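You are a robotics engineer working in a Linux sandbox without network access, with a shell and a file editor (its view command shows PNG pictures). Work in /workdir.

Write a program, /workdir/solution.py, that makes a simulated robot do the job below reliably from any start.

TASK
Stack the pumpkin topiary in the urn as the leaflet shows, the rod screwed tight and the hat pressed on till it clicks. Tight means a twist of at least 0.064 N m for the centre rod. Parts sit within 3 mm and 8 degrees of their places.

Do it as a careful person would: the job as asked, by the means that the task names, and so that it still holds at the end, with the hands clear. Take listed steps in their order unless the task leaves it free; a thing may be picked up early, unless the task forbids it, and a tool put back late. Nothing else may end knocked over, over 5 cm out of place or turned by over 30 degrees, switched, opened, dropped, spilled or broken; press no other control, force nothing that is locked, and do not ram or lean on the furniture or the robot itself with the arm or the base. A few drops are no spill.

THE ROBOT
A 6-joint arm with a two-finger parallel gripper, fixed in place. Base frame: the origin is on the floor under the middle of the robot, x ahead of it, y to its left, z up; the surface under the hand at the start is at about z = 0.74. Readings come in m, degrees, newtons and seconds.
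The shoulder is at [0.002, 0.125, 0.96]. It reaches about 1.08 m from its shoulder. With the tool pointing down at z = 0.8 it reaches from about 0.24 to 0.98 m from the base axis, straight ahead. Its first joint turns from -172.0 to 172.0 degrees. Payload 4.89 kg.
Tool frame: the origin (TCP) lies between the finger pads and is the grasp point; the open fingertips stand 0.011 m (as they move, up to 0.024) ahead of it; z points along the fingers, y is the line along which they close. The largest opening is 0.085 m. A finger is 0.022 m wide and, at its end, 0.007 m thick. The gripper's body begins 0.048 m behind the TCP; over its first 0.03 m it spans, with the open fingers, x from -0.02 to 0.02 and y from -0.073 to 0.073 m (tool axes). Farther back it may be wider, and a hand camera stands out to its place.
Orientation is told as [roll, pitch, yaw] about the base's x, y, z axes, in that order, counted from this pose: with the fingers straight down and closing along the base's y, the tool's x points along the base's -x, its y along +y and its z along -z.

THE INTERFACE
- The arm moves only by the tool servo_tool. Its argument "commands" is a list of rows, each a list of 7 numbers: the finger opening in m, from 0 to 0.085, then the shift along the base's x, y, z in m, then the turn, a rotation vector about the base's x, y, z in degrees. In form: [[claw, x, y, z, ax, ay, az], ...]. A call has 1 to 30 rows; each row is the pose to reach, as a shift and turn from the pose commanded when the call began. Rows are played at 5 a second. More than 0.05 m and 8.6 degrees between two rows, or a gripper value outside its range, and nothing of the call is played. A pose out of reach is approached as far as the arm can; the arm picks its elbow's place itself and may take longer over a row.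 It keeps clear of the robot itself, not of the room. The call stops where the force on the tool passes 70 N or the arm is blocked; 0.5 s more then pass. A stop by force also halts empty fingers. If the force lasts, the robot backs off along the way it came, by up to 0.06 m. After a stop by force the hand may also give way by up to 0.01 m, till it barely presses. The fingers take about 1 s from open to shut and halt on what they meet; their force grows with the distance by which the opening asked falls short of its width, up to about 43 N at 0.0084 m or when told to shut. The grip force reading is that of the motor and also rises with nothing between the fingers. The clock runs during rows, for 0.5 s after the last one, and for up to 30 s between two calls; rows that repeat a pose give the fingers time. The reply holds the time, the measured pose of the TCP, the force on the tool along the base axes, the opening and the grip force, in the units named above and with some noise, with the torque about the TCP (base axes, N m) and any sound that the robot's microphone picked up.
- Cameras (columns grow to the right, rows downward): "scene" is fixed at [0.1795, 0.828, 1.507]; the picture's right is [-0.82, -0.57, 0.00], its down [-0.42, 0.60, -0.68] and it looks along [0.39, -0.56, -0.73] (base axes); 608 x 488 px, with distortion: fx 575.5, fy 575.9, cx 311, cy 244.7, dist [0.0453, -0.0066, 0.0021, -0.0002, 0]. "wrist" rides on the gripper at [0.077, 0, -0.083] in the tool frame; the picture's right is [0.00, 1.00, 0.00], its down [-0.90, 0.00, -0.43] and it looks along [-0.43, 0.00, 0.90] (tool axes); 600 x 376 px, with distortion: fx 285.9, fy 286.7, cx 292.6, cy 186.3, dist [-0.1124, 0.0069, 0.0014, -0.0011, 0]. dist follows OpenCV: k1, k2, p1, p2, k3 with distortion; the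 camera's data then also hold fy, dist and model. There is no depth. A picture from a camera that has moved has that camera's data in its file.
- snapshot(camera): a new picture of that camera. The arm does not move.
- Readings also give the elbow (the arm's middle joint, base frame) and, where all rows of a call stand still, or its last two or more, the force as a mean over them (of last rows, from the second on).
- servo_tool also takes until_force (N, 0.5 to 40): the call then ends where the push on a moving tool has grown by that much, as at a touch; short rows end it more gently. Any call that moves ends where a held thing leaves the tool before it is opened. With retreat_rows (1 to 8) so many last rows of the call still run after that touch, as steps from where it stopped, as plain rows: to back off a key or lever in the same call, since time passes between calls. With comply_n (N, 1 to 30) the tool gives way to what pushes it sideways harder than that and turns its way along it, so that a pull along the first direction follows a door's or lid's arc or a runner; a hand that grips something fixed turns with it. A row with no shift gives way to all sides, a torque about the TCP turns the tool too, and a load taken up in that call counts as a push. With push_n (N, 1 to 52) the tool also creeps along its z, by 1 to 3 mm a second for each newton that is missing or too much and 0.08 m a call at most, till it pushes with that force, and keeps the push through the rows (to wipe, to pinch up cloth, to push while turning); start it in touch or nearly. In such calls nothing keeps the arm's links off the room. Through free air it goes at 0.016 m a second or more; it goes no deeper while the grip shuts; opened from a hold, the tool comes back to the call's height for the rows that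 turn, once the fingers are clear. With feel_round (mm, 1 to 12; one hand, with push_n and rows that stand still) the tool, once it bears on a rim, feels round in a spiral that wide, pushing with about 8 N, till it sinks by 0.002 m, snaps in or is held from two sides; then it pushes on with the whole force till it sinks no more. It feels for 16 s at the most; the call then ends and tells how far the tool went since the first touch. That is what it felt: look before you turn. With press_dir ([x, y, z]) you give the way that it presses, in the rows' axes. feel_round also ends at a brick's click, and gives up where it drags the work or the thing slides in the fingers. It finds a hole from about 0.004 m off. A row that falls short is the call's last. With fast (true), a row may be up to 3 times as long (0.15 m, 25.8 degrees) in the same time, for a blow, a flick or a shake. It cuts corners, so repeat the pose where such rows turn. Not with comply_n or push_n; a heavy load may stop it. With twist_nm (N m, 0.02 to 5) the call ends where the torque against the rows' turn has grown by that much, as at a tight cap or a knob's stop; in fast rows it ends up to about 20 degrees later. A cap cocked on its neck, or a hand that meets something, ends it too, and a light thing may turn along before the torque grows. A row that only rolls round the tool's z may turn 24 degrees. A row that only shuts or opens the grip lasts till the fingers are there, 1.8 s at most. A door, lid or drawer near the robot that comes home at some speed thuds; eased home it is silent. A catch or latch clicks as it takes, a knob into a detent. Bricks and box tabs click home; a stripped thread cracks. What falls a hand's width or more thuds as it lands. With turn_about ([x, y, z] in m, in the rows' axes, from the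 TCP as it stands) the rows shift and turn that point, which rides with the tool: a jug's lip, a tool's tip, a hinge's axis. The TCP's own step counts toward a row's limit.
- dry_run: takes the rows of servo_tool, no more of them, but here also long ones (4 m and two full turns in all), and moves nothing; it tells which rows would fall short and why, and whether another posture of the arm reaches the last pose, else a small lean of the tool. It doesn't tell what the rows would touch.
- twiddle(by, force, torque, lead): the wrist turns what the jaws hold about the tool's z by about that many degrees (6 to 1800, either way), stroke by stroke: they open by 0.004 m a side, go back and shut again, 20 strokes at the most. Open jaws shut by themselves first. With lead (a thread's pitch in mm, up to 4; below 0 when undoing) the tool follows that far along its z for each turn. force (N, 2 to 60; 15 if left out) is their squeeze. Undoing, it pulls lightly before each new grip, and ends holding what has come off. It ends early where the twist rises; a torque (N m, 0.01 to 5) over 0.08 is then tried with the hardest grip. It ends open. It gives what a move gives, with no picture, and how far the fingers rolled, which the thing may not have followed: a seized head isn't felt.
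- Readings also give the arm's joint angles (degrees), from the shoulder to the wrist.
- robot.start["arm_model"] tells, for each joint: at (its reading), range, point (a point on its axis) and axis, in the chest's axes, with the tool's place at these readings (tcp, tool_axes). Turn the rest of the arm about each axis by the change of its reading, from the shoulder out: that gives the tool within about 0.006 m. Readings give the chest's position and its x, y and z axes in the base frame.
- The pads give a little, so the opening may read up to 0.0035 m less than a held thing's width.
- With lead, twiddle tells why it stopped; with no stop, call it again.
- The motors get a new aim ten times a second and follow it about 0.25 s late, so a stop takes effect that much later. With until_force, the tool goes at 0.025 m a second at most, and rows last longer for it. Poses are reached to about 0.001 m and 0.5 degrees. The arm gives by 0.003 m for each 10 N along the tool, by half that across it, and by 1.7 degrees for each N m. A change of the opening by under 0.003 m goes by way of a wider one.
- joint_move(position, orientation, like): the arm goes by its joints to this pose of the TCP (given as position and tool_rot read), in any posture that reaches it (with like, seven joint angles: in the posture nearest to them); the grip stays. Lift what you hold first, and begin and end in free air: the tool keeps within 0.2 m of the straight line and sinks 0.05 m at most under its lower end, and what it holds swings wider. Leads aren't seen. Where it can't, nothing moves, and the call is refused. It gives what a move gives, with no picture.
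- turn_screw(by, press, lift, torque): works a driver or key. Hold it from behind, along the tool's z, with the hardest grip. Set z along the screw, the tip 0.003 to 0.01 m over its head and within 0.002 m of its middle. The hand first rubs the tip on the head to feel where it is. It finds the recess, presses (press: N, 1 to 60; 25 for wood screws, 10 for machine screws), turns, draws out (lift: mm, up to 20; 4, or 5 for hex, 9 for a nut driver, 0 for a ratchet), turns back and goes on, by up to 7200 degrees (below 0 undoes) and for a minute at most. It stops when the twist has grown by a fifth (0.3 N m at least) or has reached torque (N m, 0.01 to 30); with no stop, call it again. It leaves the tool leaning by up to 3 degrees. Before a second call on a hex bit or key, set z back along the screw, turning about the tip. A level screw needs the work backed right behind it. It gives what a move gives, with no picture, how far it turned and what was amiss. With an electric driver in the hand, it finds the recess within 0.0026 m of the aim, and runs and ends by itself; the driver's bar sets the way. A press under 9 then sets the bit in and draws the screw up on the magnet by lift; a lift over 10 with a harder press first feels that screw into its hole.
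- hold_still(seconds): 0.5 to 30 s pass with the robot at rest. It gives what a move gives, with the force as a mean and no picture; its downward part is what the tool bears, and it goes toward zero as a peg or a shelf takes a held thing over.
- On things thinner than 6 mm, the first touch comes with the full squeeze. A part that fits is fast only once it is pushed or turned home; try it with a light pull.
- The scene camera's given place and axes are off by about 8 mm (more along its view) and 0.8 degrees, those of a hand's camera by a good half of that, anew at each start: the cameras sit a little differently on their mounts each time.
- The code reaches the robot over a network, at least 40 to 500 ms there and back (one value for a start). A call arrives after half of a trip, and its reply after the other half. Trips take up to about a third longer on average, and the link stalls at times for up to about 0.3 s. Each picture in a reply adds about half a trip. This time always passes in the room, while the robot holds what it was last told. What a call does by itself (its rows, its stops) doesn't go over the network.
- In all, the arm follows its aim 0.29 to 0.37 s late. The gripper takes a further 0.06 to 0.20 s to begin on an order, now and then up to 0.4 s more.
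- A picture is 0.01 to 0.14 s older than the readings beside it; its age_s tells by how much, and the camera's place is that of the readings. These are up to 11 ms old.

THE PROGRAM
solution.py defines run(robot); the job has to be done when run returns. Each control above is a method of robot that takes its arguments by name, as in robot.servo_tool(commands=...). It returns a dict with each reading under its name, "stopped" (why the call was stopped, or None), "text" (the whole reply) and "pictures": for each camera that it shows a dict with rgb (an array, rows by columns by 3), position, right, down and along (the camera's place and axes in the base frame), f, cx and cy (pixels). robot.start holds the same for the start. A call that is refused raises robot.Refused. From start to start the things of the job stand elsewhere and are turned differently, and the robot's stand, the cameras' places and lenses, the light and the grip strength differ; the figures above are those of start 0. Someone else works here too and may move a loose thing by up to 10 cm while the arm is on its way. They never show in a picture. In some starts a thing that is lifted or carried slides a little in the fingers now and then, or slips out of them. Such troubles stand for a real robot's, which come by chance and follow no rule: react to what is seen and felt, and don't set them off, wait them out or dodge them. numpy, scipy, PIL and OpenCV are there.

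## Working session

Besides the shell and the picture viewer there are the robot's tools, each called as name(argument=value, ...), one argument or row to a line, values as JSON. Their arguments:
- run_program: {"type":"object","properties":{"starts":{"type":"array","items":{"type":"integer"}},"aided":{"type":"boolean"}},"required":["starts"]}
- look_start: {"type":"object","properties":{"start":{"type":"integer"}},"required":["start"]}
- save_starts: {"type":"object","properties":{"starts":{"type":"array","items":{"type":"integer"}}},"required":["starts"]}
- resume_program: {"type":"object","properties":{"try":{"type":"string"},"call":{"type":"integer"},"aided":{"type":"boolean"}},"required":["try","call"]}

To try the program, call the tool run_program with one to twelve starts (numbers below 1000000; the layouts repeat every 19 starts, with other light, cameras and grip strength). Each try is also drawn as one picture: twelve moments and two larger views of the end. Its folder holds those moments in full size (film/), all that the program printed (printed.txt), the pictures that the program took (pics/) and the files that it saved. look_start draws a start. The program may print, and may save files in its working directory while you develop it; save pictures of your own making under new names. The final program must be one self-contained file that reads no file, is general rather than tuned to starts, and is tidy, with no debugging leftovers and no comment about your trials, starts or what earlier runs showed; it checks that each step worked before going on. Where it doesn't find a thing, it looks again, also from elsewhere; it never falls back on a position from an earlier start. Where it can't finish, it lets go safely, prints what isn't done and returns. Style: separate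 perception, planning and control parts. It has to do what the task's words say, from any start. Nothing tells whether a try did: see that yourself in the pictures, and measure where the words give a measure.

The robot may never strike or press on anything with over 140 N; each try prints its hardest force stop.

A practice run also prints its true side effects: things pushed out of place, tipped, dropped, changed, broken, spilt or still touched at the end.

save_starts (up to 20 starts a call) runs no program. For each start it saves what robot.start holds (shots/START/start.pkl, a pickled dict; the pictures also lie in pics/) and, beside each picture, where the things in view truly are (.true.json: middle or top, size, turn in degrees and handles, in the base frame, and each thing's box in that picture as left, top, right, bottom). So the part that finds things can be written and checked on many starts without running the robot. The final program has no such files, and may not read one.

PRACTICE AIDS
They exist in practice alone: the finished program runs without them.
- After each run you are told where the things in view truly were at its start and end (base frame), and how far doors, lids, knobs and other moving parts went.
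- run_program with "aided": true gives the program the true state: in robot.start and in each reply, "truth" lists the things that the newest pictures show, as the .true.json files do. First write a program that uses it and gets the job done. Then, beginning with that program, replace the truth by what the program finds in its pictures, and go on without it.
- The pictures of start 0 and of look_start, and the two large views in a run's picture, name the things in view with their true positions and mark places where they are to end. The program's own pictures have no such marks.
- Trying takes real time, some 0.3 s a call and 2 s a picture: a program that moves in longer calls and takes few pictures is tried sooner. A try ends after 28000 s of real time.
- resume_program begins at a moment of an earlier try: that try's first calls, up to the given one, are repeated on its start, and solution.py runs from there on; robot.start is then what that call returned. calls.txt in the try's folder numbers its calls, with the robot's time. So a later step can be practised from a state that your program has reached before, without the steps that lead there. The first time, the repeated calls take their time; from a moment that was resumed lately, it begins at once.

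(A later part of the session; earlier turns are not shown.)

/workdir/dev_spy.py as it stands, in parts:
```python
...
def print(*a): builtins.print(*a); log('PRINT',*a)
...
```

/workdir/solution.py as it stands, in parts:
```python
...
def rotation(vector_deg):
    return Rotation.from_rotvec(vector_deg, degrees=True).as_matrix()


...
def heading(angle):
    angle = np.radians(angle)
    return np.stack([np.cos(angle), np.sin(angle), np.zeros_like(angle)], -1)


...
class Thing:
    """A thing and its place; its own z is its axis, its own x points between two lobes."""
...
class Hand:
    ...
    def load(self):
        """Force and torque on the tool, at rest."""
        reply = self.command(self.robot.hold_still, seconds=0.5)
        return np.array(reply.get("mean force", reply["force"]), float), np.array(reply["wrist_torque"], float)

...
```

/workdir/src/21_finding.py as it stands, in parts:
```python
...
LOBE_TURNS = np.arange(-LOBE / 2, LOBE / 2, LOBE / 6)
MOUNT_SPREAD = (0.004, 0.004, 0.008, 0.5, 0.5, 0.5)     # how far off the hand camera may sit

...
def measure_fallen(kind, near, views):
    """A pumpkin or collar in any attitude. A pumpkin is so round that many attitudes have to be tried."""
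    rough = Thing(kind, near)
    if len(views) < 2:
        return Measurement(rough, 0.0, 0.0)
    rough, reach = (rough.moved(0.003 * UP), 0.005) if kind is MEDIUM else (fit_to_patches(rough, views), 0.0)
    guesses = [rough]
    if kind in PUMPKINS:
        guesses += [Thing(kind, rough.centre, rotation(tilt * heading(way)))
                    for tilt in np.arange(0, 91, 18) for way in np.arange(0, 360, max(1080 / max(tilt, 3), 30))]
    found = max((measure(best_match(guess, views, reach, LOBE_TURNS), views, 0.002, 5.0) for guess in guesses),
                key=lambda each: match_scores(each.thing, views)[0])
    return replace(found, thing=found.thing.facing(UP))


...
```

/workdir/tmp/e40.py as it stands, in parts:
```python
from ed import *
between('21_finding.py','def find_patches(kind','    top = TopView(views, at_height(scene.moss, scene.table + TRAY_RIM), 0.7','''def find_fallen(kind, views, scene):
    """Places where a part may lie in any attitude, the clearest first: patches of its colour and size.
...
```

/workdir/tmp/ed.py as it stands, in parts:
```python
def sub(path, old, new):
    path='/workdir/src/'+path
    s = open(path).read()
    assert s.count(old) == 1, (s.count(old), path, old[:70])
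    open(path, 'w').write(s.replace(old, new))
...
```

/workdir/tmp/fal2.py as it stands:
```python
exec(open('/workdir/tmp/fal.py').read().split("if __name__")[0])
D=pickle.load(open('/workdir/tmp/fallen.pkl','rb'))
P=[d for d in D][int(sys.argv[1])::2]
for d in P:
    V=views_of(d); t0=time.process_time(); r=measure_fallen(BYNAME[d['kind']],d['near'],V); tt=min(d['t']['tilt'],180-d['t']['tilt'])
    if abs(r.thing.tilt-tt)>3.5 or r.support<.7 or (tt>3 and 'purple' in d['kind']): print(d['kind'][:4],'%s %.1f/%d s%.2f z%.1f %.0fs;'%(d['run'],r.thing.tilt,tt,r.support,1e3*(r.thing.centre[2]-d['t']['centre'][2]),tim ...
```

run_program(
  starts=[91,92,99,160,161],
  aided=true,
)

```text
start 91: the program crashed; ended at 712 s after 559 calls; force stops 0; side effects: none; picture: runs/057_start91/film.png
truly, at the start (base frame, m): granite urn middle [0.582, 0.342, 0.781], turned -169.0 degrees; large bored pumpkin middle [0.463, 0.282, 0.76], turned -68.0 degrees; leaf collar middle [0.46, 0.705, 0.744], turned 28.0 degrees; medium bored pumpkin middle [0.643, 0.143, 0.761], turned 76.0 degrees; leaf collar middle [0.461, 0.383, 0.744], turned -115.0 degrees; small bored pumpkin middle [0.692, 0.394, 0.755], turned 101.0 degrees; centre rod middle [0.637, 0.511, 0.814], turned -86.0 degrees; witch hat middle [0.517, 0.577, 0.772], turned -119.0 degrees; pumpkin tray middle [0.577, 0.141, 0.746], turned -93.0 degrees; purple t-shirt middle [0.732, -0.055, 0.776], its own corners (two of the hem, then the upper outer ends) [[0.732, 0.025, 0.742], [0.743, -0.047, 0.742], [0.64, -0.102, 0.741], [0.815, 0.0, 0.741]], the middle of its top edge [0.719, -0.137, 0.745], 19% lying open; topiary leaflet middle [0.867, 0.308, 0.873], turned -89.0 degrees
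truly, at the end (base frame, m): 
Trying again: the white pumpkin is no longer where it was.
0 medium 180@0.761 r0.20; 1 medium 90@0.765 r0.09 > 0@0.757 r0.21; 2 medium 0@0.757 r0.20; 3 medium 0@0.757 r0.21; 4 medium 0@0.757 r0.20; 5 medium 0@0.757 r0.11; 6 medium 114@0.764 r0.14 > lost; 7 large lost
Traceback (most recent call last):
  File "solution.py", line 2065, in run
    try: _run(SPY)
         ~~~~^^^^^
  File "solution.py", line 2104, in _run
    raise RuntimeError('end of experiment')
RuntimeError: end of experiment

start 92: the program crashed; ended at 584 s after 527 calls; force stops 0; side effects: none; picture: runs/057_start92/film.png
truly, at the start (base frame, m): granite urn middle [0.315, -0.605, 0.781], turned 101.0 degrees; large bored pumpkin middle [0.352, -0.766, 0.76], turned -117.0 degrees; leaf collar middle [0.489, -0.831, 0.744], turned -54.0 degrees; medium bored pumpkin middle [0.058, -0.516, 0.757], turned -179.0 degrees; leaf collar middle [0.504, -0.549, 0.744], turned -39.0 degrees; small bored pumpkin middle [0.251, -0.789, 0.755], turned -103.0 degrees; centre rod middle [0.465, -0.735, 0.814], turned -180.0 degrees; witch hat middle [0.629, -0.67, 0.768], turned -86.0 degrees
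truly, at the end (base frame, m): granite urn middle [0.315, -0.605, 0.781], turned 101.0 degrees; large bored pumpkin middle [0.418, -0.459, 0.76], turned -135.0 degrees; leaf collar middle [0.489, -0.831, 0.744], turned -54.0 degrees; medium bored pumpkin middle [0.337, -0.394, 0.757], turned 3.0 degrees; leaf collar middle [0.504, -0.549, 0.744], turned -39.0 degrees; small bored pumpkin middle [0.245, -0.796, 0.755], turned -104.0 degrees; centre rod middle [0.465, -0.735, 0.814], turned -180.0 degrees; witch hat middle [0.629, -0.67, 0.768], turned -86.0 degrees; pumpkin tray middle [0.114, -0.69, 0.746], turned 175.0 degrees; purple t-shirt middle [-0.105, -0.832, 0.776], its own corners (two of the hem, then the upper outer ends) [[-0.025, -0.832, 0.742], [-0.098, -0.843, 0.742], [-0.152, -0.74, 0.741], [-0.05, -0.915, 0.741]], the middle of its top edge [-0.187, -0.819, 0.745], 19% lying open
0 medium 180@0.757 r0.12; 1 medium 180@0.757 r0.15; 2 medium 180@0.761 r0.20; 3 medium 0@0.757 r0.13; 4 medium 0@0.757 r0.14; 5 medium 0@0.757 r0.12; 6 medium 90@0.765 r0.13 > 0@0.757 r0.21; 7 large 18@0.763 r0.26 > 0@0.760 r0.18
Traceback (most recent call last):
  File "solution.py", line 2065, in run
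    try: _run(SPY)
         ~~~~^^^^^
  File "solution.py", line 2104, in _run
    raise RuntimeError('end of experiment')
RuntimeError: end of experiment

start 99: the program crashed; ended at 695 s after 475 calls; force stops 0; side effects: none; picture: runs/057_start99/film.png
truly, at the start (base frame, m): granite urn middle [0.807, 0.121, 0.781], turned -171.0 degrees; large bored pumpkin middle [1.05, 0.027, 0.76], turned 169.0 degrees; leaf collar middle [0.642, 0.01, 0.744], turned 40.0 degrees; medium bored pumpkin middle [0.979, -0.034, 0.761], turned -6.0 degrees; leaf collar middle [0.7, -0.045, 0.744], turned 20.0 degrees; small bored pumpkin middle [0.808, -0.135, 0.755], turned -67.0 degrees; centre rod middle [0.721, 0.247, 0.814], turned -45.0 degrees; witch hat middle [0.602, 0.249, 0.772], turned 57.0 degrees; trimming tray middle [0.658, 0.233, 0.752], turned -45.0 degrees
truly, at the end (base frame, m): granite urn middle [0.807, 0.121, 0.781], turned -171.0 degrees; large bored pumpkin middle [0.686, 0.103, 0.76], turned -160.0 degrees; leaf collar middle [0.642, 0.01, 0.744], turned 40.0 degrees; medium bored pumpkin middle [0.395, 0.335, 0.757], turned -135.0 degrees; leaf collar middle [0.7, -0.045, 0.744], turned 20.0 degrees; small bored pumpkin middle [0.808, -0.135, 0.755], turned -67.0 degrees; centre rod middle [0.721, 0.247, 0.814], turned -45.0 degrees; witch hat middle [0.601, 0.245, 0.772], turned 59.0 degrees; pumpkin tray middle [0.926, -0.035, 0.746], turned -45.0 degrees
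0 medium 0@0.761 r0.23; 1 medium 180@0.761 r0.17; 2 medium 180@0.761 r0.17; 3 medium 180@0.761 r0.16; 4 medium 0@0.761 r0.17; 5 medium 114@0.768 r0.27 > 180@0.761 r0.21; 6 medium 180@0.757 r0.46; 7 large 0@0.760 r0.12
Traceback (most recent call last):
  File "solution.py", line 2065, in run
    try: _run(SPY)
         ~~~~^^^^^
  File "solution.py", line 2104, in _run
    raise RuntimeError('end of experiment')
RuntimeError: end of experiment

start 160: the program crashed; ended at 546 s after 516 calls; force stops 0; side effects: none; picture: runs/057_start160/film.png
truly, at the start (base frame, m): granite urn middle [0.568, 0.349, 0.781], turned -18.0 degrees; large bored pumpkin middle [0.7, 0.298, 0.76], turned 73.0 degrees; leaf collar middle [0.453, 0.36, 0.744], turned 88.0 degrees; medium bored pumpkin middle [0.63, 0.151, 0.761], turned -72.0 degrees; leaf collar middle [0.4, 0.496, 0.744], turned -109.0 degrees; small bored pumpkin middle [0.401, 0.177, 0.755], turned -15.0 degrees; centre rod middle [0.635, 0.515, 0.814], turned -90.0 degrees; witch hat middle [0.697, 0.391, 0.768], turned -145.0 degrees; pumpkin tray middle [0.58, 0.17, 0.746], turned -90.0 degrees; trimming tray middle [0.58, 0.55, 0.752], turned -90.0 degrees
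truly, at the end (base frame, m): granite urn middle [0.568, 0.349, 0.781], turned -18.0 degrees; large bored pumpkin middle [0.4, 0.283, 0.76], turned -137.0 degrees; leaf collar middle [0.454, 0.361, 0.744], turned 88.0 degrees; medium bored pumpkin middle [0.644, 0.322, 0.757], turned 80.0 degrees; leaf collar middle [0.4, 0.496, 0.744], turned -109.0 degrees; small bored pumpkin middle [0.401, 0.177, 0.755], turned -15.0 degrees; centre rod middle [0.635, 0.515, 0.814], turned -90.0 degrees; witch hat middle [0.707, 0.392, 0.768], turned -151.0 degrees; pumpkin tray middle [0.58, 0.17, 0.746], turned -90.0 degrees; purple t-shirt middle [0.732, -0.055, 0.776], its own corners (two of the hem, then the upper outer ends) [[0.732, 0.025, 0.742], [0.743, -0.048, 0.742], [0.64, -0.102, 0.741], [0.815, 0.0, 0.741]], the middle of its top edge [0.719, -0.137, 0.745], 19% lying open; topiary leaflet middle [0.875, 0.36, 0.873], turned -90.0 degrees
0 medium 0@0.761 r0.14; 1 medium 0@0.757 r0.09; 2 medium 180@0.757 r0.09; 3 medium 180@0.757 r0.14; 4 medium 0@0.757 r0.19; 5 medium 180@0.761 r0.23; 6 medium 180@0.757 r0.08; 7 large 30@0.764 r0.11 > 0@0.760 r0.18
Traceback (most recent call last):
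  File "solution.py", line 2065, in run
    try: _run(SPY)
         ~~~~^^^^^
  File "solution.py", line 2104, in _run
    raise RuntimeError('end of experiment')
RuntimeError: end of experiment

start 161: the program crashed; ended at 553 s after 524 calls; force stops 0; side effects: none; picture: runs/057_start161/film.png
truly, at the start (base frame, m): granite urn middle [0.38, -0.617, 0.781], turned 176.0 degrees; large bored pumpkin middle [0.286, -0.45, 0.76], turned -131.0 degrees; leaf collar middle [0.381, -0.466, 0.744], turned -87.0 degrees; medium bored pumpkin middle [0.326, -0.763, 0.757], turned 69.0 degrees; leaf collar middle [0.567, -0.632, 0.748], turned -109.0 degrees; small bored pumpkin middle [0.149, -0.501, 0.755], turned 169.0 degrees; centre rod middle [0.521, -0.68, 0.814], turned 179.0 degrees; witch hat middle [0.467, -0.775, 0.768], turned 110.0 degrees; purple t-shirt middle [-0.055, -0.782, 0.776], its own corners (two of the hem, then the upper outer ends) [[0.025, -0.782, 0.742], [-0.048, -0.793, 0.742], [-0.102, -0.69, 0.741], [0.0, -0.865, 0.741]], the middle of its top edge [-0.137, -0.769, 0.745], 19% lying open; pumpkin tray middle [0.165, -0.646, 0.746], turned 174.0 degrees
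truly, at the end (base frame, m): granite urn middle [0.38, -0.617, 0.781], turned 176.0 degrees; large bored pumpkin middle [0.343, -0.436, 0.76], turned 57.0 degrees; leaf collar middle [0.382, -0.467, 0.744], turned -87.0 degrees; medium bored pumpkin middle [0.951, -0.619, 0.757], turned -84.0 degrees; leaf collar middle [0.567, -0.632, 0.748], turned -109.0 degrees; small bored pumpkin middle [0.149, -0.501, 0.755], turned 169.0 degrees; centre rod middle [0.521, -0.68, 0.814], turned 179.0 degrees; witch hat middle [0.467, -0.775, 0.768], turned 110.0 degrees; pumpkin tray middle [0.165, -0.646, 0.746], turned 174.0 degrees; topiary leaflet middle [0.36, -0.925, 0.873], turned -180.0 degrees; purple t-shirt middle [-0.055, -0.782, 0.776], its own corners (two of the hem, then the upper outer ends) [[0.025, -0.782, 0.742], [-0.048, -0.793, 0.742], [-0.102, -0.69, 0.741], [0.0, -0.865, 0.741]], the middle of its top edge [-0.137, -0.769, 0.745], 19% lying open
Trying again: the white pumpkin is not to be seen.
Trying again: the white pumpkin is not to be seen.
Trying again: the white pumpkin is not to be seen.
Trying again: the white pumpkin is not to be seen.
Trying again: the white pumpkin is not to be seen.
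Trying again: the white pumpkin is not to be seen.
Trying again: the orange pumpkin is no longer where it was.
0 medium 180@0.757 r0.10; 1 medium 180@0.757 r0.11; 2 medium 149@0.761 r0.10 > 180@0.757 r0.21; 3 medium 180@0.757 r0.57; medium:nofetch; 7 large 180@0.760 r0.18
Traceback (most recent call last):
  File "solution.py", line 2065, in run
    try: _run(SPY)
         ~~~~^^^^^
  File "solution.py", line 2104, in _run
    raise RuntimeError('end of experiment')
RuntimeError: end of experiment
```

```bash
cd /workdir && cp tmp/solution_v8.py solution.py; for f in runs/057_start*/log.txt; do echo == $f; grep -E "^(M measure_fallen|DROPPED)" $f | sed 's/  */ /g; s/M measure_fallen \w* pumpkin \[[^]]*\]//; s/moved \[[^]]*\]//; s/vis [0-9.]* //; s/yawerr.*//; s/DROPPED/D/' | tr '\n' '|' | cut -c1-1300; echo; done
```

```text
== runs/057_start160/log.txt
D 0 medium 0@0.761 r0.14| tilt 1.0 sup 0.91  err [-0.9 0.7 1.1] truetilt 0 |D 1 medium 0@0.757 r0.09| tilt 1.1 sup 0.88  err [0.4 0.4 1.1] truetilt 0 |D 2 medium 180@0.757 r0.09| tilt 1.3 sup 0.93  err [-0. 0.9 1.2] truetilt 180 |D 3 medium 180@0.757 r0.14| tilt 0.6 sup 0.97  err [-0.2 0.5 0.8] truetilt 180 |D 4 medium 0@0.757 r0.19| tilt 0.6 sup 0.85  err [-0.7 0.5 1. ] truetilt 0 |D 5 medium 180@0.761 r0.23| tilt 0.3 sup 0.90  err [-0.5 0.4 0.8] truetilt 180 |D 6 medium 180@0.757 r0.08| tilt 0.4 sup 0.85  err [0.1 0.8 1.5] truetilt 180 |D 7 large 30@0.764 r0.11| tilt 31.4 sup 0.78  err [0.2 0.3 1.1] truetilt 30 | tilt 4.0 sup 0.78  err [-1.2 1. -0.4] truetilt 0 |

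== runs/057_start161/log.txt
D 0 medium 180@0.757 r0.10| tilt 0.8 sup 0.93  err [-0.2 -0.6 1.2] truetilt 180 |D 1 medium 180@0.757 r0.11| tilt 1.1 sup 0.92  err [-0.4 -0.9 1.6] truetilt 180 |D 2 medium 149@0.761 r0.10| tilt 29.1 sup 0.89  err [ 0.4 -0.9 1.3] truetilt 149 | tilt 0.5 sup 0.92  err [-0.2 0.3 1.1] truetilt 180 |D 3 medium 180@0.757 r0.57| tilt 70.8 sup 0.37  err [-459.6 -90.8 7.7] truetilt 180 |D 7 large 180@0.760 r0.18| tilt 1.5 sup 0.80  err [-0.2 0.7 0.1] truetilt 180 |

== runs/057_start91/log.txt
D 0 medium 180@0.761 r0.20| tilt 0.8 sup 0.92  err [ 0.6 -0.1 1.2] truetilt 180 |D 1 medium 90@0.765 r0.09| tilt 88.6 sup 0.88  err [ 0.5 -0.2 0.6] truetilt 90 | tilt 0.2 sup 0.90  err [ 0.8 -0.2 0.8] truetilt 0 |D 2 medium 0@0.757 r0.20| tilt 0.8 sup 0.91  err [ 1. -0.3 1. ] truetilt 0 |D 3 medium 0@0.757 r0.21| tilt 0.9 sup 0.89  err [0.6 0.1 1.1] truetilt 0 |D 4 medium 0@0.757 r0.20| tilt 2.5 sup 0.83  err [ 1.6 -0.5 1.6] truetilt 0 |D 5 medium 0@0.757 r0.11| tilt 1.1 sup 0.85  err [ 0.6 -0.6 1.1] truetilt 0 |D 6 medium 114@0.764 r0.14| tilt 65.6 sup 0.87  err [ 1.3 -0. 1.2] truetilt 114 | tilt 0.5 sup 0.92  |D 7 large lost|

== runs/057_start92/log.txt
D 0 medium 180@0.757 r0.12| tilt 0.9 sup 0.90  err [-0.3 -0.1 1.4] truetilt 180 |D 1 medium 180@0.757 r0.15| tilt 0.9 sup 0.85  err [-0.3 -0.1 1.4] truetilt 180 |D 2 medium 180@0.761 r0.20| tilt 0.8 sup 0.95  err [ 0. -0.1 1. ] truetilt 180 |D 3 medium 0@0.757 r0.13| tilt 1.2 sup 0.87  err [0.5 0.1 1.8] truetilt 0 |D 4 medium 0@0.757 r0.14| tilt 0.8 sup 0.87  err [0.6 0.4 1.6] truetilt 0 |D 5 medium 0@0.757 r0.12| tilt 1.1 sup 0.87  err [-0.4 0.2 1.4] truetilt 0 |D 6 medium 90@0.765 r0.13| tilt 90.0 sup 0.89  err [0.2 0.2 0.8] truetilt 90 | tilt 0.4 sup 0.77  err [-0.8 0.2 1. ] truetilt 0 |D 7 large 18@0.763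 r0.26| tilt 17.5 sup 0.71  err [ 0.5 -1.3 -1.1] truetilt 18 | tilt 2.9 sup 0.74  err [ 0.8 1. -0.7] truetilt 0 |

== runs/057_start99/log.txt
D 0 medium 0@0.761 r0.23| tilt 1.6 sup 0.93  err [-0. -0.1 1.4] truetilt 0 |D 1 medium 180@0.761 r0.17| tilt 1.1 sup 0.95  err [-0.4 -0.9 1.3] truetilt 180 |D 2 medium 180@0.761 r0.17| tilt 1.0 sup 0.96  err [ 0.1 -0.7 1. ] truetilt 180 |D 3 medium 180@0.761 r0.16| tilt 0.7 sup 0.94  err [-0.5 -0.6 1. ] truetilt 180 |D 4 medium 0@0.761 r0.17| tilt 0.9 sup 0.91  err [-0.5 -0.1 1.3] truetilt 0 |D 5 medium 114@0.768 r0.27| tilt 65.1 sup 0.96  err [-0.6 -0.5 0.7] truetilt 114 | tilt 1.1 sup 0.88  err [-0.8 0.4 0.6] truetilt 180 |D 6 medium 180@0.757 r0.46| tilt 51.7 sup 0.37  err [366.4 -93.3 8.1] truetilt 180 |D 7 large 0@0.760 r0.12| tilt 0.9 sup 0.80  err [-0.3 -0.2 0.6] truetilt 0 |
```

```bash
cd /workdir && cat > tmp/e41.py <<'EOF'
from ed import *
sub('21_finding.py','''        guesses += [Thing(kind, rough.centre, rotation(tilt * heading(way)))
                    for tilt in np.arange(0, 91, 18) for way in np.arange(0, 360, max(1080 / max(tilt, 3), 30))]
''','''        guesses += [Thing(kind, rough.centre, rotation(tilt * heading(way)))
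                    for tilt, step in TILTS for way in np.arange(0.0, 360, step)]
''')
sub('21_finding.py','''MOUNT_SPREAD = (''','''TILTS = ((0, 360), (18, 60), (36, 30), (54, 30), (72, 30), (90, 30))    # (tilt, step between its directions)
MOUNT_SPREAD = (''')
EOF
cd tmp && python3 e41.py && cd .. && (OMP_NUM_THREADS=1 timeout 540 python3 tmp/fal2.py 0 > tmp/o0.txt 2>&1 & OMP_NUM_THREADS=1 timeout 540 python3 tmp/fal2.py 1 > tmp/o1.txt 2>&1; wait); cat tmp/o0.txt; echo; cat tmp/o1.txt; echo; ./build.sh && python3 tmp/lint.py; grep -n -i "truth\|pickle\|open(\|debug\|todo\|trial\|experiment\|start [0-9]" solution.py; awk 'length>120' solution.py | wc -l; rm -rf tmp/src_v9; cp -r src tmp/src_v9; cp solution.py tmp/solution_v9.py
```

```text
leaf 036_start10 83.3/0 s0.45 z-20.5 1s; leaf 039_start13 3.7/0 s0.88 z0.9 1s; leaf 039_start13 0.9/0 s0.17 z6.8 0s; leaf 039_start8 54.8/0 s0.43 z11.4 1s; leaf 039_start8 58.0/0 s0.37 z6.7 1s; leaf 042_start8 43.6/43 s0.62 z1.2 0s; purp 051_start84 22.7/23 s0.80 z0.2 5s; purp 051_start84 35.4/33 s0.92 z0.6 5s; purp 051_start86 65.8/67 s0.93 z-0.6 4s; 
leaf 033_start0 33.2/0 s0.48 z3.4 1s; leaf 039_start8 52.2/0 s0.40 z13.4 1s; leaf 039_start8 55.2/0 s0.33 z9.0 1s; purp 051_start82 66.9/67 s0.93 z-0.2 5s; purp 051_start83 65.3/67 s0.98 z-3.4 5s; 
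long measure 44
long path 35
once: []
undefined: set()
2006
0
```

run_program(
  starts=[224,225,226,227,228,229,230,231,232,233,234,235],
)

```text
start 224: the program ran to its end; ended at 540 s after 297 calls; force stops 0; side effects: none; picture: runs/058_start224/film.png
truly, at the start (base frame, m): granite urn middle [0.582, 0.342, 0.781], turned -169.0 degrees; large bored pumpkin middle [0.463, 0.281, 0.76], turned -68.0 degrees; leaf collar middle [0.46, 0.705, 0.744], turned 28.0 degrees; medium bored pumpkin middle [0.643, 0.143, 0.761], turned 76.0 degrees; leaf collar middle [0.461, 0.383, 0.744], turned -115.0 degrees; small bored pumpkin middle [0.692, 0.394, 0.755], turned 101.0 degrees; centre rod middle [0.637, 0.51, 0.814], turned -86.0 degrees; witch hat middle [0.517, 0.577, 0.772], turned -119.0 degrees
truly, at the end (base frame, m): granite urn middle [0.582, 0.342, 0.781], turned -169.0 degrees; large bored pumpkin middle [0.582, 0.342, 0.83], turned -79.0 degrees; leaf collar middle [0.581, 0.342, 0.898], turned 10.0 degrees; medium bored pumpkin middle [0.581, 0.342, 0.876], turned 100.0 degrees; leaf collar middle [0.582, 0.343, 0.854], turned -125.0 degrees; small bored pumpkin middle [0.582, 0.343, 0.918], turned 101.0 degrees; witch hat middle [0.582, 0.342, 0.962], turned -119.0 degrees; pumpkin tray middle [0.577, 0.141, 0.746], turned -93.0 degrees
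Done: the rod is tight, all parts are stacked on it, and the hat has clicked.

start 225: the program ran to its end; ended at 484 s after 287 calls; force stops 0; side effects: none; picture: runs/058_start225/film.png
truly, at the start (base frame, m): granite urn middle [0.315, -0.605, 0.781], turned 101.0 degrees; large bored pumpkin middle [0.352, -0.766, 0.76], turned -117.0 degrees; leaf collar middle [0.489, -0.831, 0.744], turned -54.0 degrees; medium bored pumpkin middle [0.058, -0.516, 0.757], turned -179.0 degrees; leaf collar middle [0.504, -0.549, 0.744], turned -39.0 degrees; small bored pumpkin middle [0.251, -0.789, 0.755], turned -103.0 degrees; centre rod middle [0.465, -0.735, 0.814], turned -180.0 degrees; witch hat middle [0.629, -0.67, 0.768], turned -86.0 degrees
truly, at the end (base frame, m): granite urn middle [0.315, -0.605, 0.781], turned 101.0 degrees; large bored pumpkin middle [0.315, -0.606, 0.83], turned -125.0 degrees; leaf collar middle [0.316, -0.605, 0.898], turned -36.0 degrees; medium bored pumpkin middle [0.315, -0.606, 0.876], turned -171.0 degrees; leaf collar middle [0.315, -0.606, 0.854], turned -35.0 degrees; small bored pumpkin middle [0.315, -0.605, 0.918], turned -125.0 degrees; witch hat middle [0.315, -0.605, 0.962], turned -86.0 degrees
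Done: the rod is tight, all parts are stacked on it, and the hat has clicked.

start 226: the program ran to its end; ended at 494 s after 286 calls; force stops 0; side effects: none; picture: runs/058_start226/film.png
truly, at the start (base frame, m): granite urn middle [0.356, 0.561, 0.781], turned -77.0 degrees; large bored pumpkin middle [0.57, 0.692, 0.764], turned 102.0 degrees; leaf collar middle [0.005, 0.615, 0.744], turned 10.0 degrees; medium bored pumpkin middle [0.499, 0.653, 0.761], turned -179.0 degrees; leaf collar middle [0.357, 0.766, 0.744], turned -70.0 degrees; small bored pumpkin middle [0.447, 0.818, 0.755], turned 175.0 degrees; centre rod middle [0.185, 0.735, 0.814], turned 0.0 degrees; witch hat middle [0.205, 0.65, 0.772], turned -84.0 degrees; orange t-shirt middle [-0.075, 0.828, 0.776], its own corners (two of the hem, then the upper outer ends) [[0.005, 0.828, 0.742], [-0.067, 0.817, 0.742], [-0.122, 0.921, 0.741], [-0.02, 0.745, 0.741]], the middle of its top edge [-0.157, 0.841, 0.745], 20% lying open
truly, at the end (base frame, m): granite urn middle [0.356, 0.561, 0.781], turned -77.0 degrees; large bored pumpkin middle [0.356, 0.561, 0.83], turned 102.0 degrees; leaf collar middle [0.357, 0.561, 0.898], turned 12.0 degrees; medium bored pumpkin middle [0.356, 0.562, 0.876], turned -169.0 degrees; leaf collar middle [0.356, 0.561, 0.854], turned -78.0 degrees; small bored pumpkin middle [0.356, 0.562, 0.918], turned -168.0 degrees; witch hat middle [0.356, 0.561, 0.962], turned -84.0 degrees
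Done: the rod is tight, all parts are stacked on it, and the hat has clicked.

start 227: the program ran to its end; ended at 503 s after 285 calls; force stops 0; side effects: none; picture: runs/058_start227/film.png
truly, at the start (base frame, m): granite urn middle [0.373, -0.52, 0.781], turned -79.0 degrees; large bored pumpkin middle [0.41, -0.708, 0.76], turned 168.0 degrees; leaf collar middle [0.486, -0.436, 0.744], turned -116.0 degrees; medium bored pumpkin middle [0.205, -0.446, 0.757], turned -35.0 degrees; leaf collar middle [0.316, -0.703, 0.744], turned 4.0 degrees; small bored pumpkin middle [0.133, -0.627, 0.759], turned 138.0 degrees; centre rod middle [0.515, -0.685, 0.814], turned -180.0 degrees; witch hat middle [0.513, -0.582, 0.772], turned -9.0 degrees; trimming tray middle [0.55, -0.63, 0.752], turned -180.0 degrees; pumpkin tray middle [0.17, -0.63, 0.746], turned -180.0 degrees; topiary leaflet middle [0.318, -0.903, 0.873], turned 176.0 degrees
truly, at the end (base frame, m): granite urn middle [0.373, -0.52, 0.781], turned -79.0 degrees; large bored pumpkin middle [0.372, -0.52, 0.83], turned 149.0 degrees; leaf collar middle [0.372, -0.52, 0.854], turned -121.0 degrees; medium bored pumpkin middle [0.373, -0.52, 0.876], turned -31.0 degrees; leaf collar middle [0.372, -0.521, 0.898], turned 14.0 degrees; small bored pumpkin middle [0.374, -0.521, 0.918], turned 149.0 degrees; witch hat middle [0.373, -0.52, 0.962], turned -9.0 degrees
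Done: the rod is tight, all parts are stacked on it, and the hat has clicked.

start 228: the program ran to its end; ended at 562 s after 309 calls; force stops 0; side effects: none; picture: runs/058_start228/film.png
truly, at the start (base frame, m): granite urn middle [0.598, 0.268, 0.781], turned 44.0 degrees; large bored pumpkin middle [0.387, 0.292, 0.76], turned 104.0 degrees; leaf collar middle [0.535, 0.598, 0.744], turned -42.0 degrees; medium bored pumpkin middle [0.559, 0.11, 0.761], turned -59.0 degrees; leaf collar middle [0.616, 0.473, 0.748], turned 74.0 degrees; small bored pumpkin middle [0.661, 0.119, 0.759], turned 178.0 degrees; centre rod middle [0.635, 0.415, 0.814], turned -90.0 degrees; witch hat middle [0.401, 0.508, 0.768], turned 54.0 degrees
truly, at the end (base frame, m): granite urn middle [0.598, 0.268, 0.781], turned 44.0 degrees; large bored pumpkin middle [0.599, 0.269, 0.83], turned 89.0 degrees; medium bored pumpkin middle [0.599, 0.268, 0.876], turned -46.0 degrees; leaf collar middle [0.598, 0.269, 0.854], turned 89.0 degrees; witch hat middle [0.598, 0.268, 0.962], turned 54.0 degrees; pumpkin tray middle [0.593, 0.073, 0.746], turned -93.0 degrees
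Trying again: the purple pumpkin is no longer where it was.
Done: the rod is tight, all parts are stacked on it, and the hat has clicked.

start 229: the program ran to its end; ended at 542 s after 284 calls; force stops 0; side effects: none; picture: runs/058_start229/film.png
truly, at the start (base frame, m): granite urn middle [0.249, -0.553, 0.781], turned -60.0 degrees; large bored pumpkin middle [0.122, -0.604, 0.764], turned -82.0 degrees; leaf collar middle [0.315, -0.724, 0.744], turned 64.0 degrees; medium bored pumpkin middle [-0.076, -0.597, 0.757], turned -6.0 degrees; leaf collar middle [0.434, -0.661, 0.748], turned 47.0 degrees; small bored pumpkin middle [0.132, -0.722, 0.759], turned 113.0 degrees; centre rod middle [0.415, -0.735, 0.814], turned -180.0 degrees; witch hat middle [0.222, -0.786, 0.768], turned -56.0 degrees; pumpkin tray middle [0.07, -0.68, 0.746], turned -180.0 degrees; purple t-shirt middle [-0.155, -0.832, 0.776], its own corners (two of the hem, then the upper outer ends) [[-0.075, -0.832, 0.742], [-0.148, -0.843, 0.742], [-0.202, -0.74, 0.741], [-0.1, -0.915, 0.741]], the middle of its top edge [-0.237, -0.819, 0.745], 19% lying open
truly, at the end (base frame, m): granite urn middle [0.249, -0.553, 0.781], turned -60.0 degrees; large bored pumpkin middle [0.248, -0.553, 0.83], turned -52.0 degrees; leaf collar middle [0.25, -0.553, 0.854], turned 72.0 degrees; medium bored pumpkin middle [0.249, -0.553, 0.876], turned -18.0 degrees; leaf collar middle [0.249, -0.553, 0.898], turned 27.0 degrees; small bored pumpkin middle [0.249, -0.553, 0.918], turned 117.0 degrees; witch hat middle [0.249, -0.553, 0.962], turned -56.0 degrees
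Done: the rod is tight, all parts are stacked on it, and the hat has clicked.

start 230: the program ran to its end; ended at 515 s after 669 calls; force stops 0; side effects: none; picture: runs/058_start230/film.png
truly, at the start (base frame, m): granite urn middle [0.221, -0.591, 0.781], turned 179.0 degrees; large bored pumpkin middle [0.01, -0.422, 0.76], turned -150.0 degrees; leaf collar middle [0.508, -0.541, 0.744], turned -100.0 degrees; medium bored pumpkin middle [0.154, -0.755, 0.757], turned 117.0 degrees; leaf collar middle [0.268, -0.736, 0.744], turned 67.0 degrees; small bored pumpkin middle [-0.121, -0.51, 0.755], turned 46.0 degrees; centre rod middle [0.365, -0.685, 0.814], turned -180.0 degrees; witch hat middle [0.397, -0.609, 0.772], turned 33.0 degrees
truly, at the end (base frame, m): granite urn middle [0.221, -0.591, 0.781], turned 179.0 degrees; large bored pumpkin middle [0.22, -0.591, 0.83], turned -138.0 degrees; leaf collar middle [0.221, -0.591, 0.898], turned -92.0 degrees; medium bored pumpkin middle [0.22, -0.591, 0.876], turned 132.0 degrees; leaf collar middle [0.22, -0.591, 0.854], turned 87.0 degrees; small bored pumpkin middle [0.22, -0.591, 0.918], turned 42.0 degrees; witch hat middle [0.221, -0.591, 0.962], turned 32.0 degrees; trimming tray middle [0.4, -0.63, 0.752], turned -180.0 degrees
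Done: the rod is tight, all parts are stacked on it, and the hat has clicked.

start 231: the program ran to its end; ended at 564 s after 298 calls; force stops 0; side effects: none; picture: runs/058_start231/film.png
truly, at the start (base frame, m): granite urn middle [0.308, -0.552, 0.781], turned -119.0 degrees; large bored pumpkin middle [0.125, -0.824, 0.76], turned -125.0 degrees; leaf collar middle [0.328, -0.812, 0.744], turned 176.0 degrees; medium bored pumpkin middle [0.108, -0.435, 0.757], turned -63.0 degrees; leaf collar middle [0.285, -0.667, 0.744], turned 91.0 degrees; small bored pumpkin middle [0.25, -0.809, 0.755], turned 68.0 degrees; centre rod middle [0.456, -0.729, 0.814], turned 173.0 degrees; witch hat middle [0.477, -0.63, 0.772], turned -151.0 degrees; purple t-shirt middle [-0.105, -0.832, 0.776], its own corners (two of the hem, then the upper outer ends) [[-0.025, -0.832, 0.742], [-0.098, -0.843, 0.742], [-0.152, -0.74, 0.741], [-0.05, -0.915, 0.741]], the middle of its top edge [-0.187, -0.819, 0.745], 19% lying open; pumpkin tray middle [0.12, -0.68, 0.746], turned 180.0 degrees
truly, at the end (base frame, m): granite urn middle [0.308, -0.552, 0.781], turned -119.0 degrees; large bored pumpkin middle [0.309, -0.552, 0.83], turned -121.0 degrees; leaf collar middle [0.307, -0.552, 0.898], turned -166.0 degrees; medium bored pumpkin middle [0.308, -0.553, 0.876], turned -76.0 degrees; leaf collar middle [0.307, -0.552, 0.854], turned 104.0 degrees; witch hat middle [0.308, -0.552, 0.962], turned -150.0 degrees
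Trying again: the leaf collar is no longer where it was.
Done: the rod is tight, all parts are stacked on it, and the hat has clicked.

start 232: the program ran to its end; ended at 541 s after 323 calls; force stops 0; side effects: none; picture: runs/058_start232/film.png
truly, at the start (base frame, m): granite urn middle [0.807, 0.121, 0.781], turned -171.0 degrees; large bored pumpkin middle [1.05, 0.027, 0.76], turned 169.0 degrees; leaf collar middle [0.642, 0.01, 0.744], turned 40.0 degrees; medium bored pumpkin middle [0.979, -0.034, 0.761], turned -6.0 degrees; leaf collar middle [0.7, -0.045, 0.744], turned 20.0 degrees; small bored pumpkin middle [0.808, -0.135, 0.755], turned -67.0 degrees; centre rod middle [0.721, 0.247, 0.814], turned -45.0 degrees; witch hat middle [0.602, 0.249, 0.772], turned 57.0 degrees
truly, at the end (base frame, m): granite urn middle [0.749, 0.058, 0.781], turned -172.0 degrees; large bored pumpkin middle [0.749, 0.058, 0.83], turned -174.0 degrees; leaf collar middle [0.749, 0.059, 0.898], turned 52.0 degrees; medium bored pumpkin middle [0.749, 0.059, 0.876], turned 7.0 degrees; leaf collar middle [0.748, 0.059, 0.854], turned 6.0 degrees; small bored pumpkin middle [0.748, 0.059, 0.918], turned -84.0 degrees; witch hat middle [0.749, 0.058, 0.962], turned 57.0 degrees; trimming tray middle [0.658, 0.233, 0.752], turned -45.0 degrees
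Trying again: the views of the urn do not agree.
Done: the rod is tight, all parts are stacked on it, and the hat has clicked.

start 233: the program ran to its end; ended at 490 s after 285 calls; force stops 0; side effects: none; picture: runs/058_start233/film.png
truly, at the start (base frame, m): granite urn middle [0.352, -0.608, 0.781], turned -178.0 degrees; large bored pumpkin middle [0.326, -0.435, 0.76], turned 129.0 degrees; leaf collar middle [0.55, -0.764, 0.744], turned -179.0 degrees; medium bored pumpkin middle [0.209, -0.583, 0.761], turned -23.0 degrees; leaf collar middle [0.437, -0.505, 0.744], turned -102.0 degrees; small bored pumpkin middle [0.165, -0.704, 0.759], turned 30.0 degrees; centre rod middle [0.53, -0.672, 0.814], turned 175.0 degrees; witch hat middle [0.415, -0.756, 0.768], turned 124.0 degrees
truly, at the end (base frame, m): granite urn middle [0.352, -0.607, 0.781], turned -178.0 degrees; large bored pumpkin middle [0.352, -0.608, 0.83], turned 140.0 degrees; leaf collar middle [0.352, -0.608, 0.898], turned -175.0 degrees; medium bored pumpkin middle [0.352, -0.607, 0.876], turned -40.0 degrees; leaf collar middle [0.352, -0.608, 0.854], turned -85.0 degrees; small bored pumpkin middle [0.352, -0.607, 0.918], turned 5.0 degrees; witch hat middle [0.352, -0.607, 0.962], turned 124.0 degrees
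Done: the rod is tight, all parts are stacked on it, and the hat has clicked.

start 234: the program ran to its end; ended at 576 s after 294 calls; force stops 0; side effects: none; picture: runs/058_start234/film.png
truly, at the start (base frame, m): granite urn middle [0.66, 0.241, 0.781], turned 87.0 degrees; large bored pumpkin middle [0.77, -0.005, 0.76], turned -89.0 degrees; leaf collar middle [0.55, 0.241, 0.744], turned 120.0 degrees; medium bored pumpkin middle [0.76, 0.134, 0.757], turned 23.0 degrees; leaf collar middle [0.544, 0.517, 0.744], turned 93.0 degrees; small bored pumpkin middle [0.549, 0.164, 0.755], turned 42.0 degrees; centre rod middle [0.689, 0.374, 0.814], turned -89.0 degrees; witch hat middle [0.692, 0.448, 0.772], turned -18.0 degrees; pumpkin tray middle [0.63, 0.02, 0.746], turned -90.0 degrees; purple t-shirt middle [0.782, -0.205, 0.776], its own corners (two of the hem, then the upper outer ends) [[0.783, -0.125, 0.742], [0.793, -0.197, 0.742], [0.69, -0.252, 0.741], [0.865, -0.15, 0.741]], the middle of its top edge [0.769, -0.287, 0.745], 19% lying open
truly, at the end (base frame, m): granite urn middle [0.659, 0.242, 0.781], turned 87.0 degrees; large bored pumpkin middle [0.659, 0.242, 0.83], turned -50.0 degrees; leaf collar middle [0.659, 0.242, 0.854], turned 130.0 degrees; medium bored pumpkin middle [0.659, 0.241, 0.876], turned 40.0 degrees; leaf collar middle [0.659, 0.241, 0.898], turned 85.0 degrees; small bored pumpkin middle [0.659, 0.241, 0.918], turned 40.0 degrees; witch hat middle [0.659, 0.242, 0.962], turned -18.0 degrees; pumpkin tray middle [0.63, 0.02, 0.746], turned -90.0 degrees
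Done: the rod is tight, all parts are stacked on it, and the hat has clicked.

start 235: the program ran to its end; ended at 498 s after 289 calls; force stops 0; side effects: none; picture: runs/058_start235/film.png
truly, at the start (base frame, m): granite urn middle [0.687, 0.415, 0.781], turned -169.0 degrees; large bored pumpkin middle [0.679, 0.228, 0.765], turned -13.0 degrees; leaf collar middle [0.545, 0.482, 0.744], turned 18.0 degrees; medium bored pumpkin middle [0.402, 0.379, 0.757], turned 157.0 degrees; leaf collar middle [0.472, 0.754, 0.744], turned 79.0 degrees; small bored pumpkin middle [0.517, 0.327, 0.755], turned 51.0 degrees; centre rod middle [0.635, 0.565, 0.814], turned -90.0 degrees; witch hat middle [0.635, 0.632, 0.772], turned 132.0 degrees
truly, at the end (base frame, m): granite urn middle [0.687, 0.415, 0.781], turned -169.0 degrees; large bored pumpkin middle [0.688, 0.414, 0.83], turned -83.0 degrees; leaf collar middle [0.688, 0.414, 0.854], turned 10.0 degrees; medium bored pumpkin middle [0.687, 0.414, 0.876], turned 145.0 degrees; leaf collar middle [0.687, 0.415, 0.898], turned 100.0 degrees; small bored pumpkin middle [0.688, 0.414, 0.918], turned 55.0 degrees; witch hat middle [0.687, 0.415, 0.962], turned 133.0 degrees; pumpkin tray middle [0.597, 0.205, 0.746], turned -100.0 degrees
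Done: the rod is tight, all parts are stacked on it, and the hat has clicked.
```

```bash
cd /workdir && cmp solution.py tmp/solution_v9.py && echo same && cat tmp/last.py && python3 tmp/last.py 058_start228 058_start231 && ls runs | tail -15
```

```text
same
import sys,glob,cv2,numpy as np
rows=[]
for d in sys.argv[1:]:
    f=sorted(glob.glob(f'/workdir/runs/{d}/pics/*_wrist.png'))
    ims=[cv2.imread(x)[0:300,150:450] for x in (f[-6],f[-2],f[-1])]
    cv2.putText(ims[0],d,(4,16),0,.5,(0,255,255),1); rows.append(np.hstack(ims))
cv2.imwrite('/workdir/tmp/last.png',np.vstack(rows))
057_start91
057_start92
057_start99
058_start224
058_start225
058_start226
058_start227
058_start228
058_start229
058_start230
058_start231
058_start232
058_start233
058_start234
058_start235
```

View /workdir/tmp/last.png

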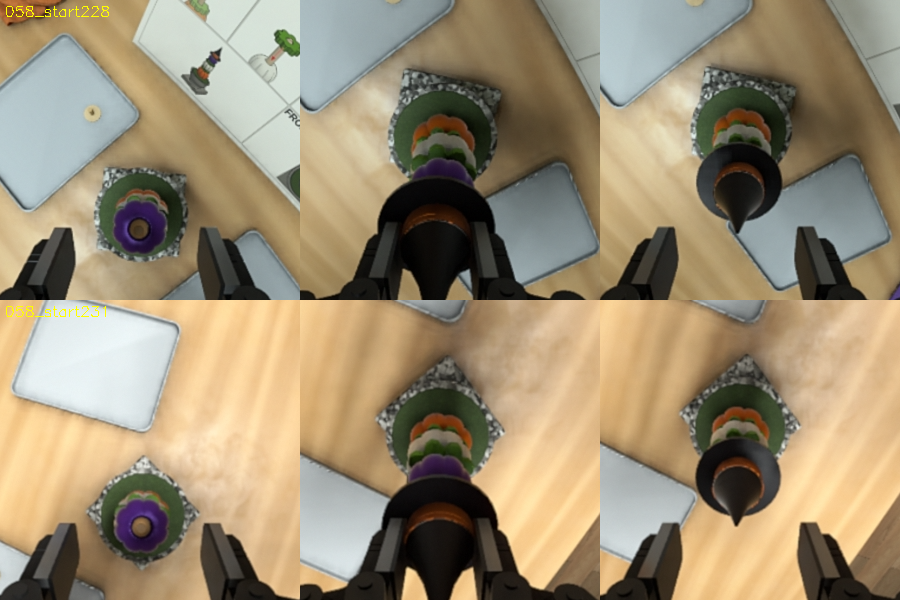

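```bash
cd /workdir && for s in 228 231 232; do echo "== $s"; ls runs/058_start$s runs/058_start$s/film; cat runs/058_start$s/printed.txt; done
```

```text
== 228
runs/058_start228:
calls.txt
film
film.png
pics
printed.txt
solution.py

runs/058_start228/film:
00_0s.png
01_12s.png
02_33s.png
03_52s.png
04_68s.png
05_94s.png
06_160s.png
07_288s.png
08_338s.png
09_396s.png
10_492s.png
11_562s.png
Trying again: the purple pumpkin is no longer where it was.
Done: the rod is tight, all parts are stacked on it, and the hat has clicked.
== 231
runs/058_start231:
calls.txt
film
film.png
pics
printed.txt
solution.py

runs/058_start231/film:
00_0s.png
01_11s.png
02_31s.png
03_55s.png
04_73s.png
05_91s.png
06_188s.png
07_289s.png
08_340s.png
09_424s.png
10_499s.png
11_564s.png
Trying again: the leaf collar is no longer where it was.
Done: the rod is tight, all parts are stacked on it, and the hat has clicked.
== 232
runs/058_start232:
calls.txt
film
film.png
pics
printed.txt
solution.py

runs/058_start232/film:
00_0s.png
01_9s.png
02_36s.png
03_49s.png
04_71s.png
05_94s.png
06_120s.png
07_213s.png
08_327s.png
09_386s.png
10_476s.png
11_541s.png
Trying again: the views of the urn do not agree.
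Done: the rod is tight, all parts are stacked on it, and the hat has clicked.
```

View /workdir/runs/058_start232/film.png

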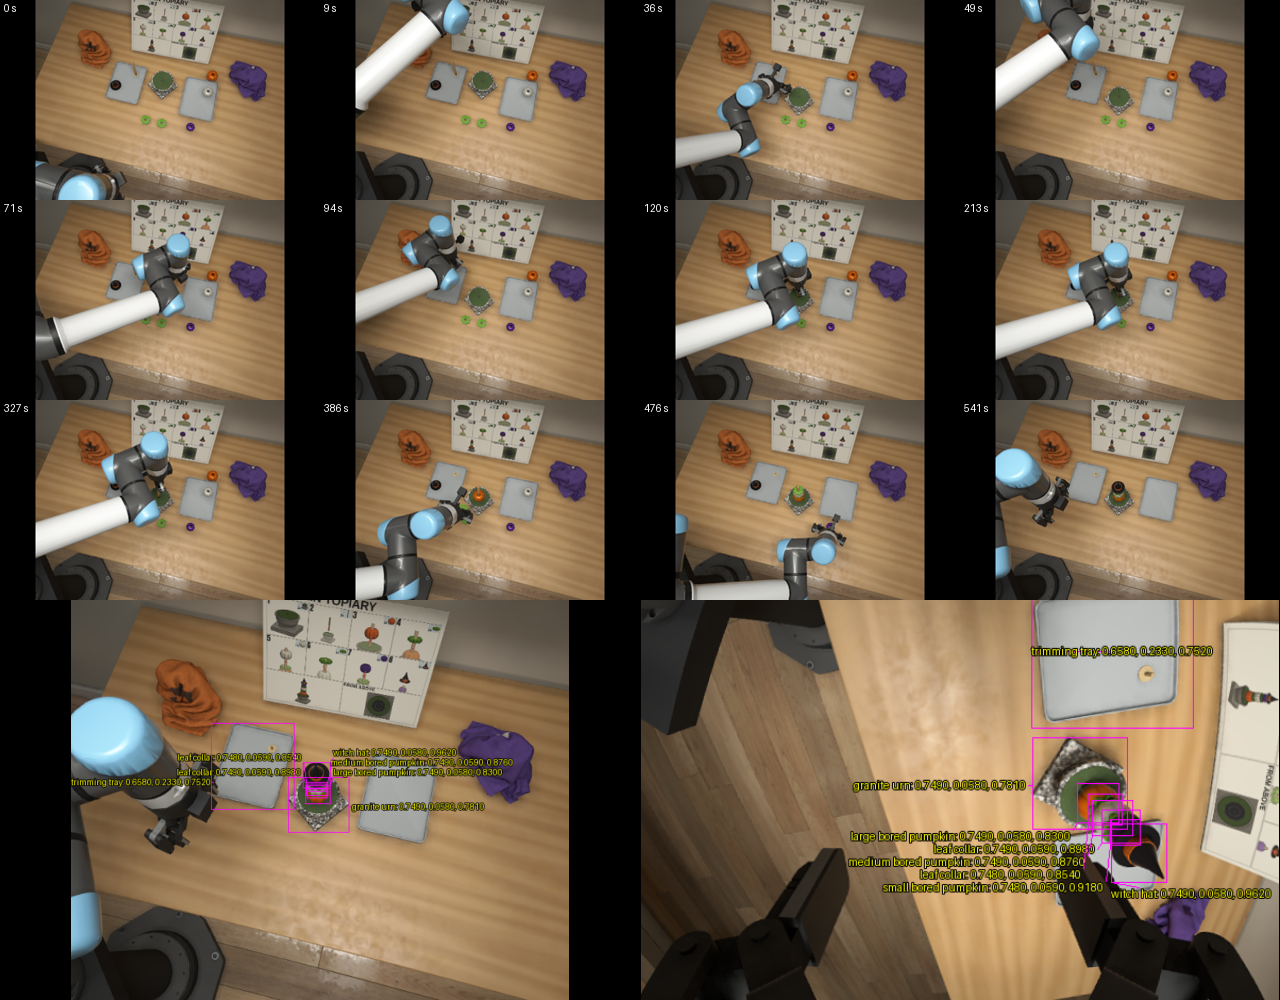

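```bash
cd /workdir && head -30 runs/058_start232/calls.txt | cut -c1-220; ls runs/058_start232/pics | head -40
```

```text
1 0.1 s snapshot
2 0.4 s dry_run
3 0.6 s dry_run
4 3.7 s servo_tool
5 3.8 s snapshot
6 4.0 s dry_run
7 4.1 s dry_run
8 6.2 s servo_tool
9 6.4 s snapshot
10 6.5 s dry_run
11 6.7 s dry_run
12 8.8 s servo_tool
13 8.9 s snapshot
14 9.3 s snapshot
15 12.2 s dry_run
16 12.4 s dry_run
17 15.1 s servo_tool
18 15.2 s snapshot
19 15.4 s dry_run
20 15.5 s dry_run
21 20.1 s servo_tool
22 20.2 s snapshot
23 20.4 s dry_run
24 20.5 s dry_run
25 23.2 s servo_tool
26 23.4 s snapshot
27 23.6 s dry_run
28 23.7 s dry_run
29 27.8 s servo_tool
30 31.7 s servo_tool
000_scene.json
000_scene.png
000_wrist.json
000_wrist.png
001_scene.json
001_scene.png
005_wrist.json
005_wrist.png
010_wrist.json
010_wrist.png
014_wrist.json
014_wrist.png
015_scene.json
015_scene.png
020_wrist.json
020_wrist.png
024_wrist.json
024_wrist.png
029_wrist.json
029_wrist.png
035_wrist.json
035_wrist.png
040_wrist.json
040_wrist.png
042_scene.json
042_scene.png
047_wrist.json
047_wrist.png
051_wrist.json
051_wrist.png
056_wrist.json
056_wrist.png
057_scene.json
057_scene.png
062_wrist.json
062_wrist.png
066_wrist.json
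066_wrist.png
071_wrist.json
071_wrist.png
```

```bash
cd /workdir && python3 - <<'E'
import json,glob,cv2,numpy as np
fs=sorted(glob.glob('runs/058_start232/pics/*_wrist.json'))[:10]
ims=[]
for f in fs:
    d=json.load(open(f)); print(f[-14:], np.round(d['position'],3), np.round(d['along'],2))
    im=cv2.resize(cv2.imread(f.replace('.json','.png')),(400,250)); cv2.putText(im,f[-14:-5],(4,16),0,.5,(0,255,255),1); ims.append(im)
cv2.imwrite('tmp/u232.png',np.vstack([np.hstack(ims[1:4]),np.hstack(ims[4:7]),np.hstack(ims[7:10])]))
E
ls -la /workdir/solution.py; python3 -c "import ast;ast.parse(open('/workdir/solution.py').read());print('ok')"; cmp solution.py runs/058_start235/solution.py && echo identical_to_tested
```

```text
000_wrist.json [ 0.365 -0.191  1.144] [ 0.43  0.   -0.9 ]
005_wrist.json [ 0.726 -0.095  1.173] [ 0.18 -0.   -0.98]
010_wrist.json [0.702 0.119 1.175] [ 0.18 -0.03 -0.98]
014_wrist.json [0.678 0.329 1.174] [ 0.17 -0.06 -0.98]
020_wrist.json [0.819 0.117 1.019] [-0.03  0.01 -1.  ]
024_wrist.json [0.88  0.045 0.996] [ 0.06  0.43 -0.9 ]
029_wrist.json [0.71  0.126 0.994] [ 0.11 -0.13 -0.99]
035_wrist.json [0.878 0.202 0.994] [ 0.08 -0.42 -0.9 ]
040_wrist.json [0.715 0.153 0.996] [ 0.15  0.09 -0.99]
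047_wrist.json [ 0.653 -0.145  1.172] [ 0.18 -0.02 -0.98]
-rw-r--r-- 1 agent agent 98011 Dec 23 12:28 /workdir/solution.py
ok
identical_to_tested
```

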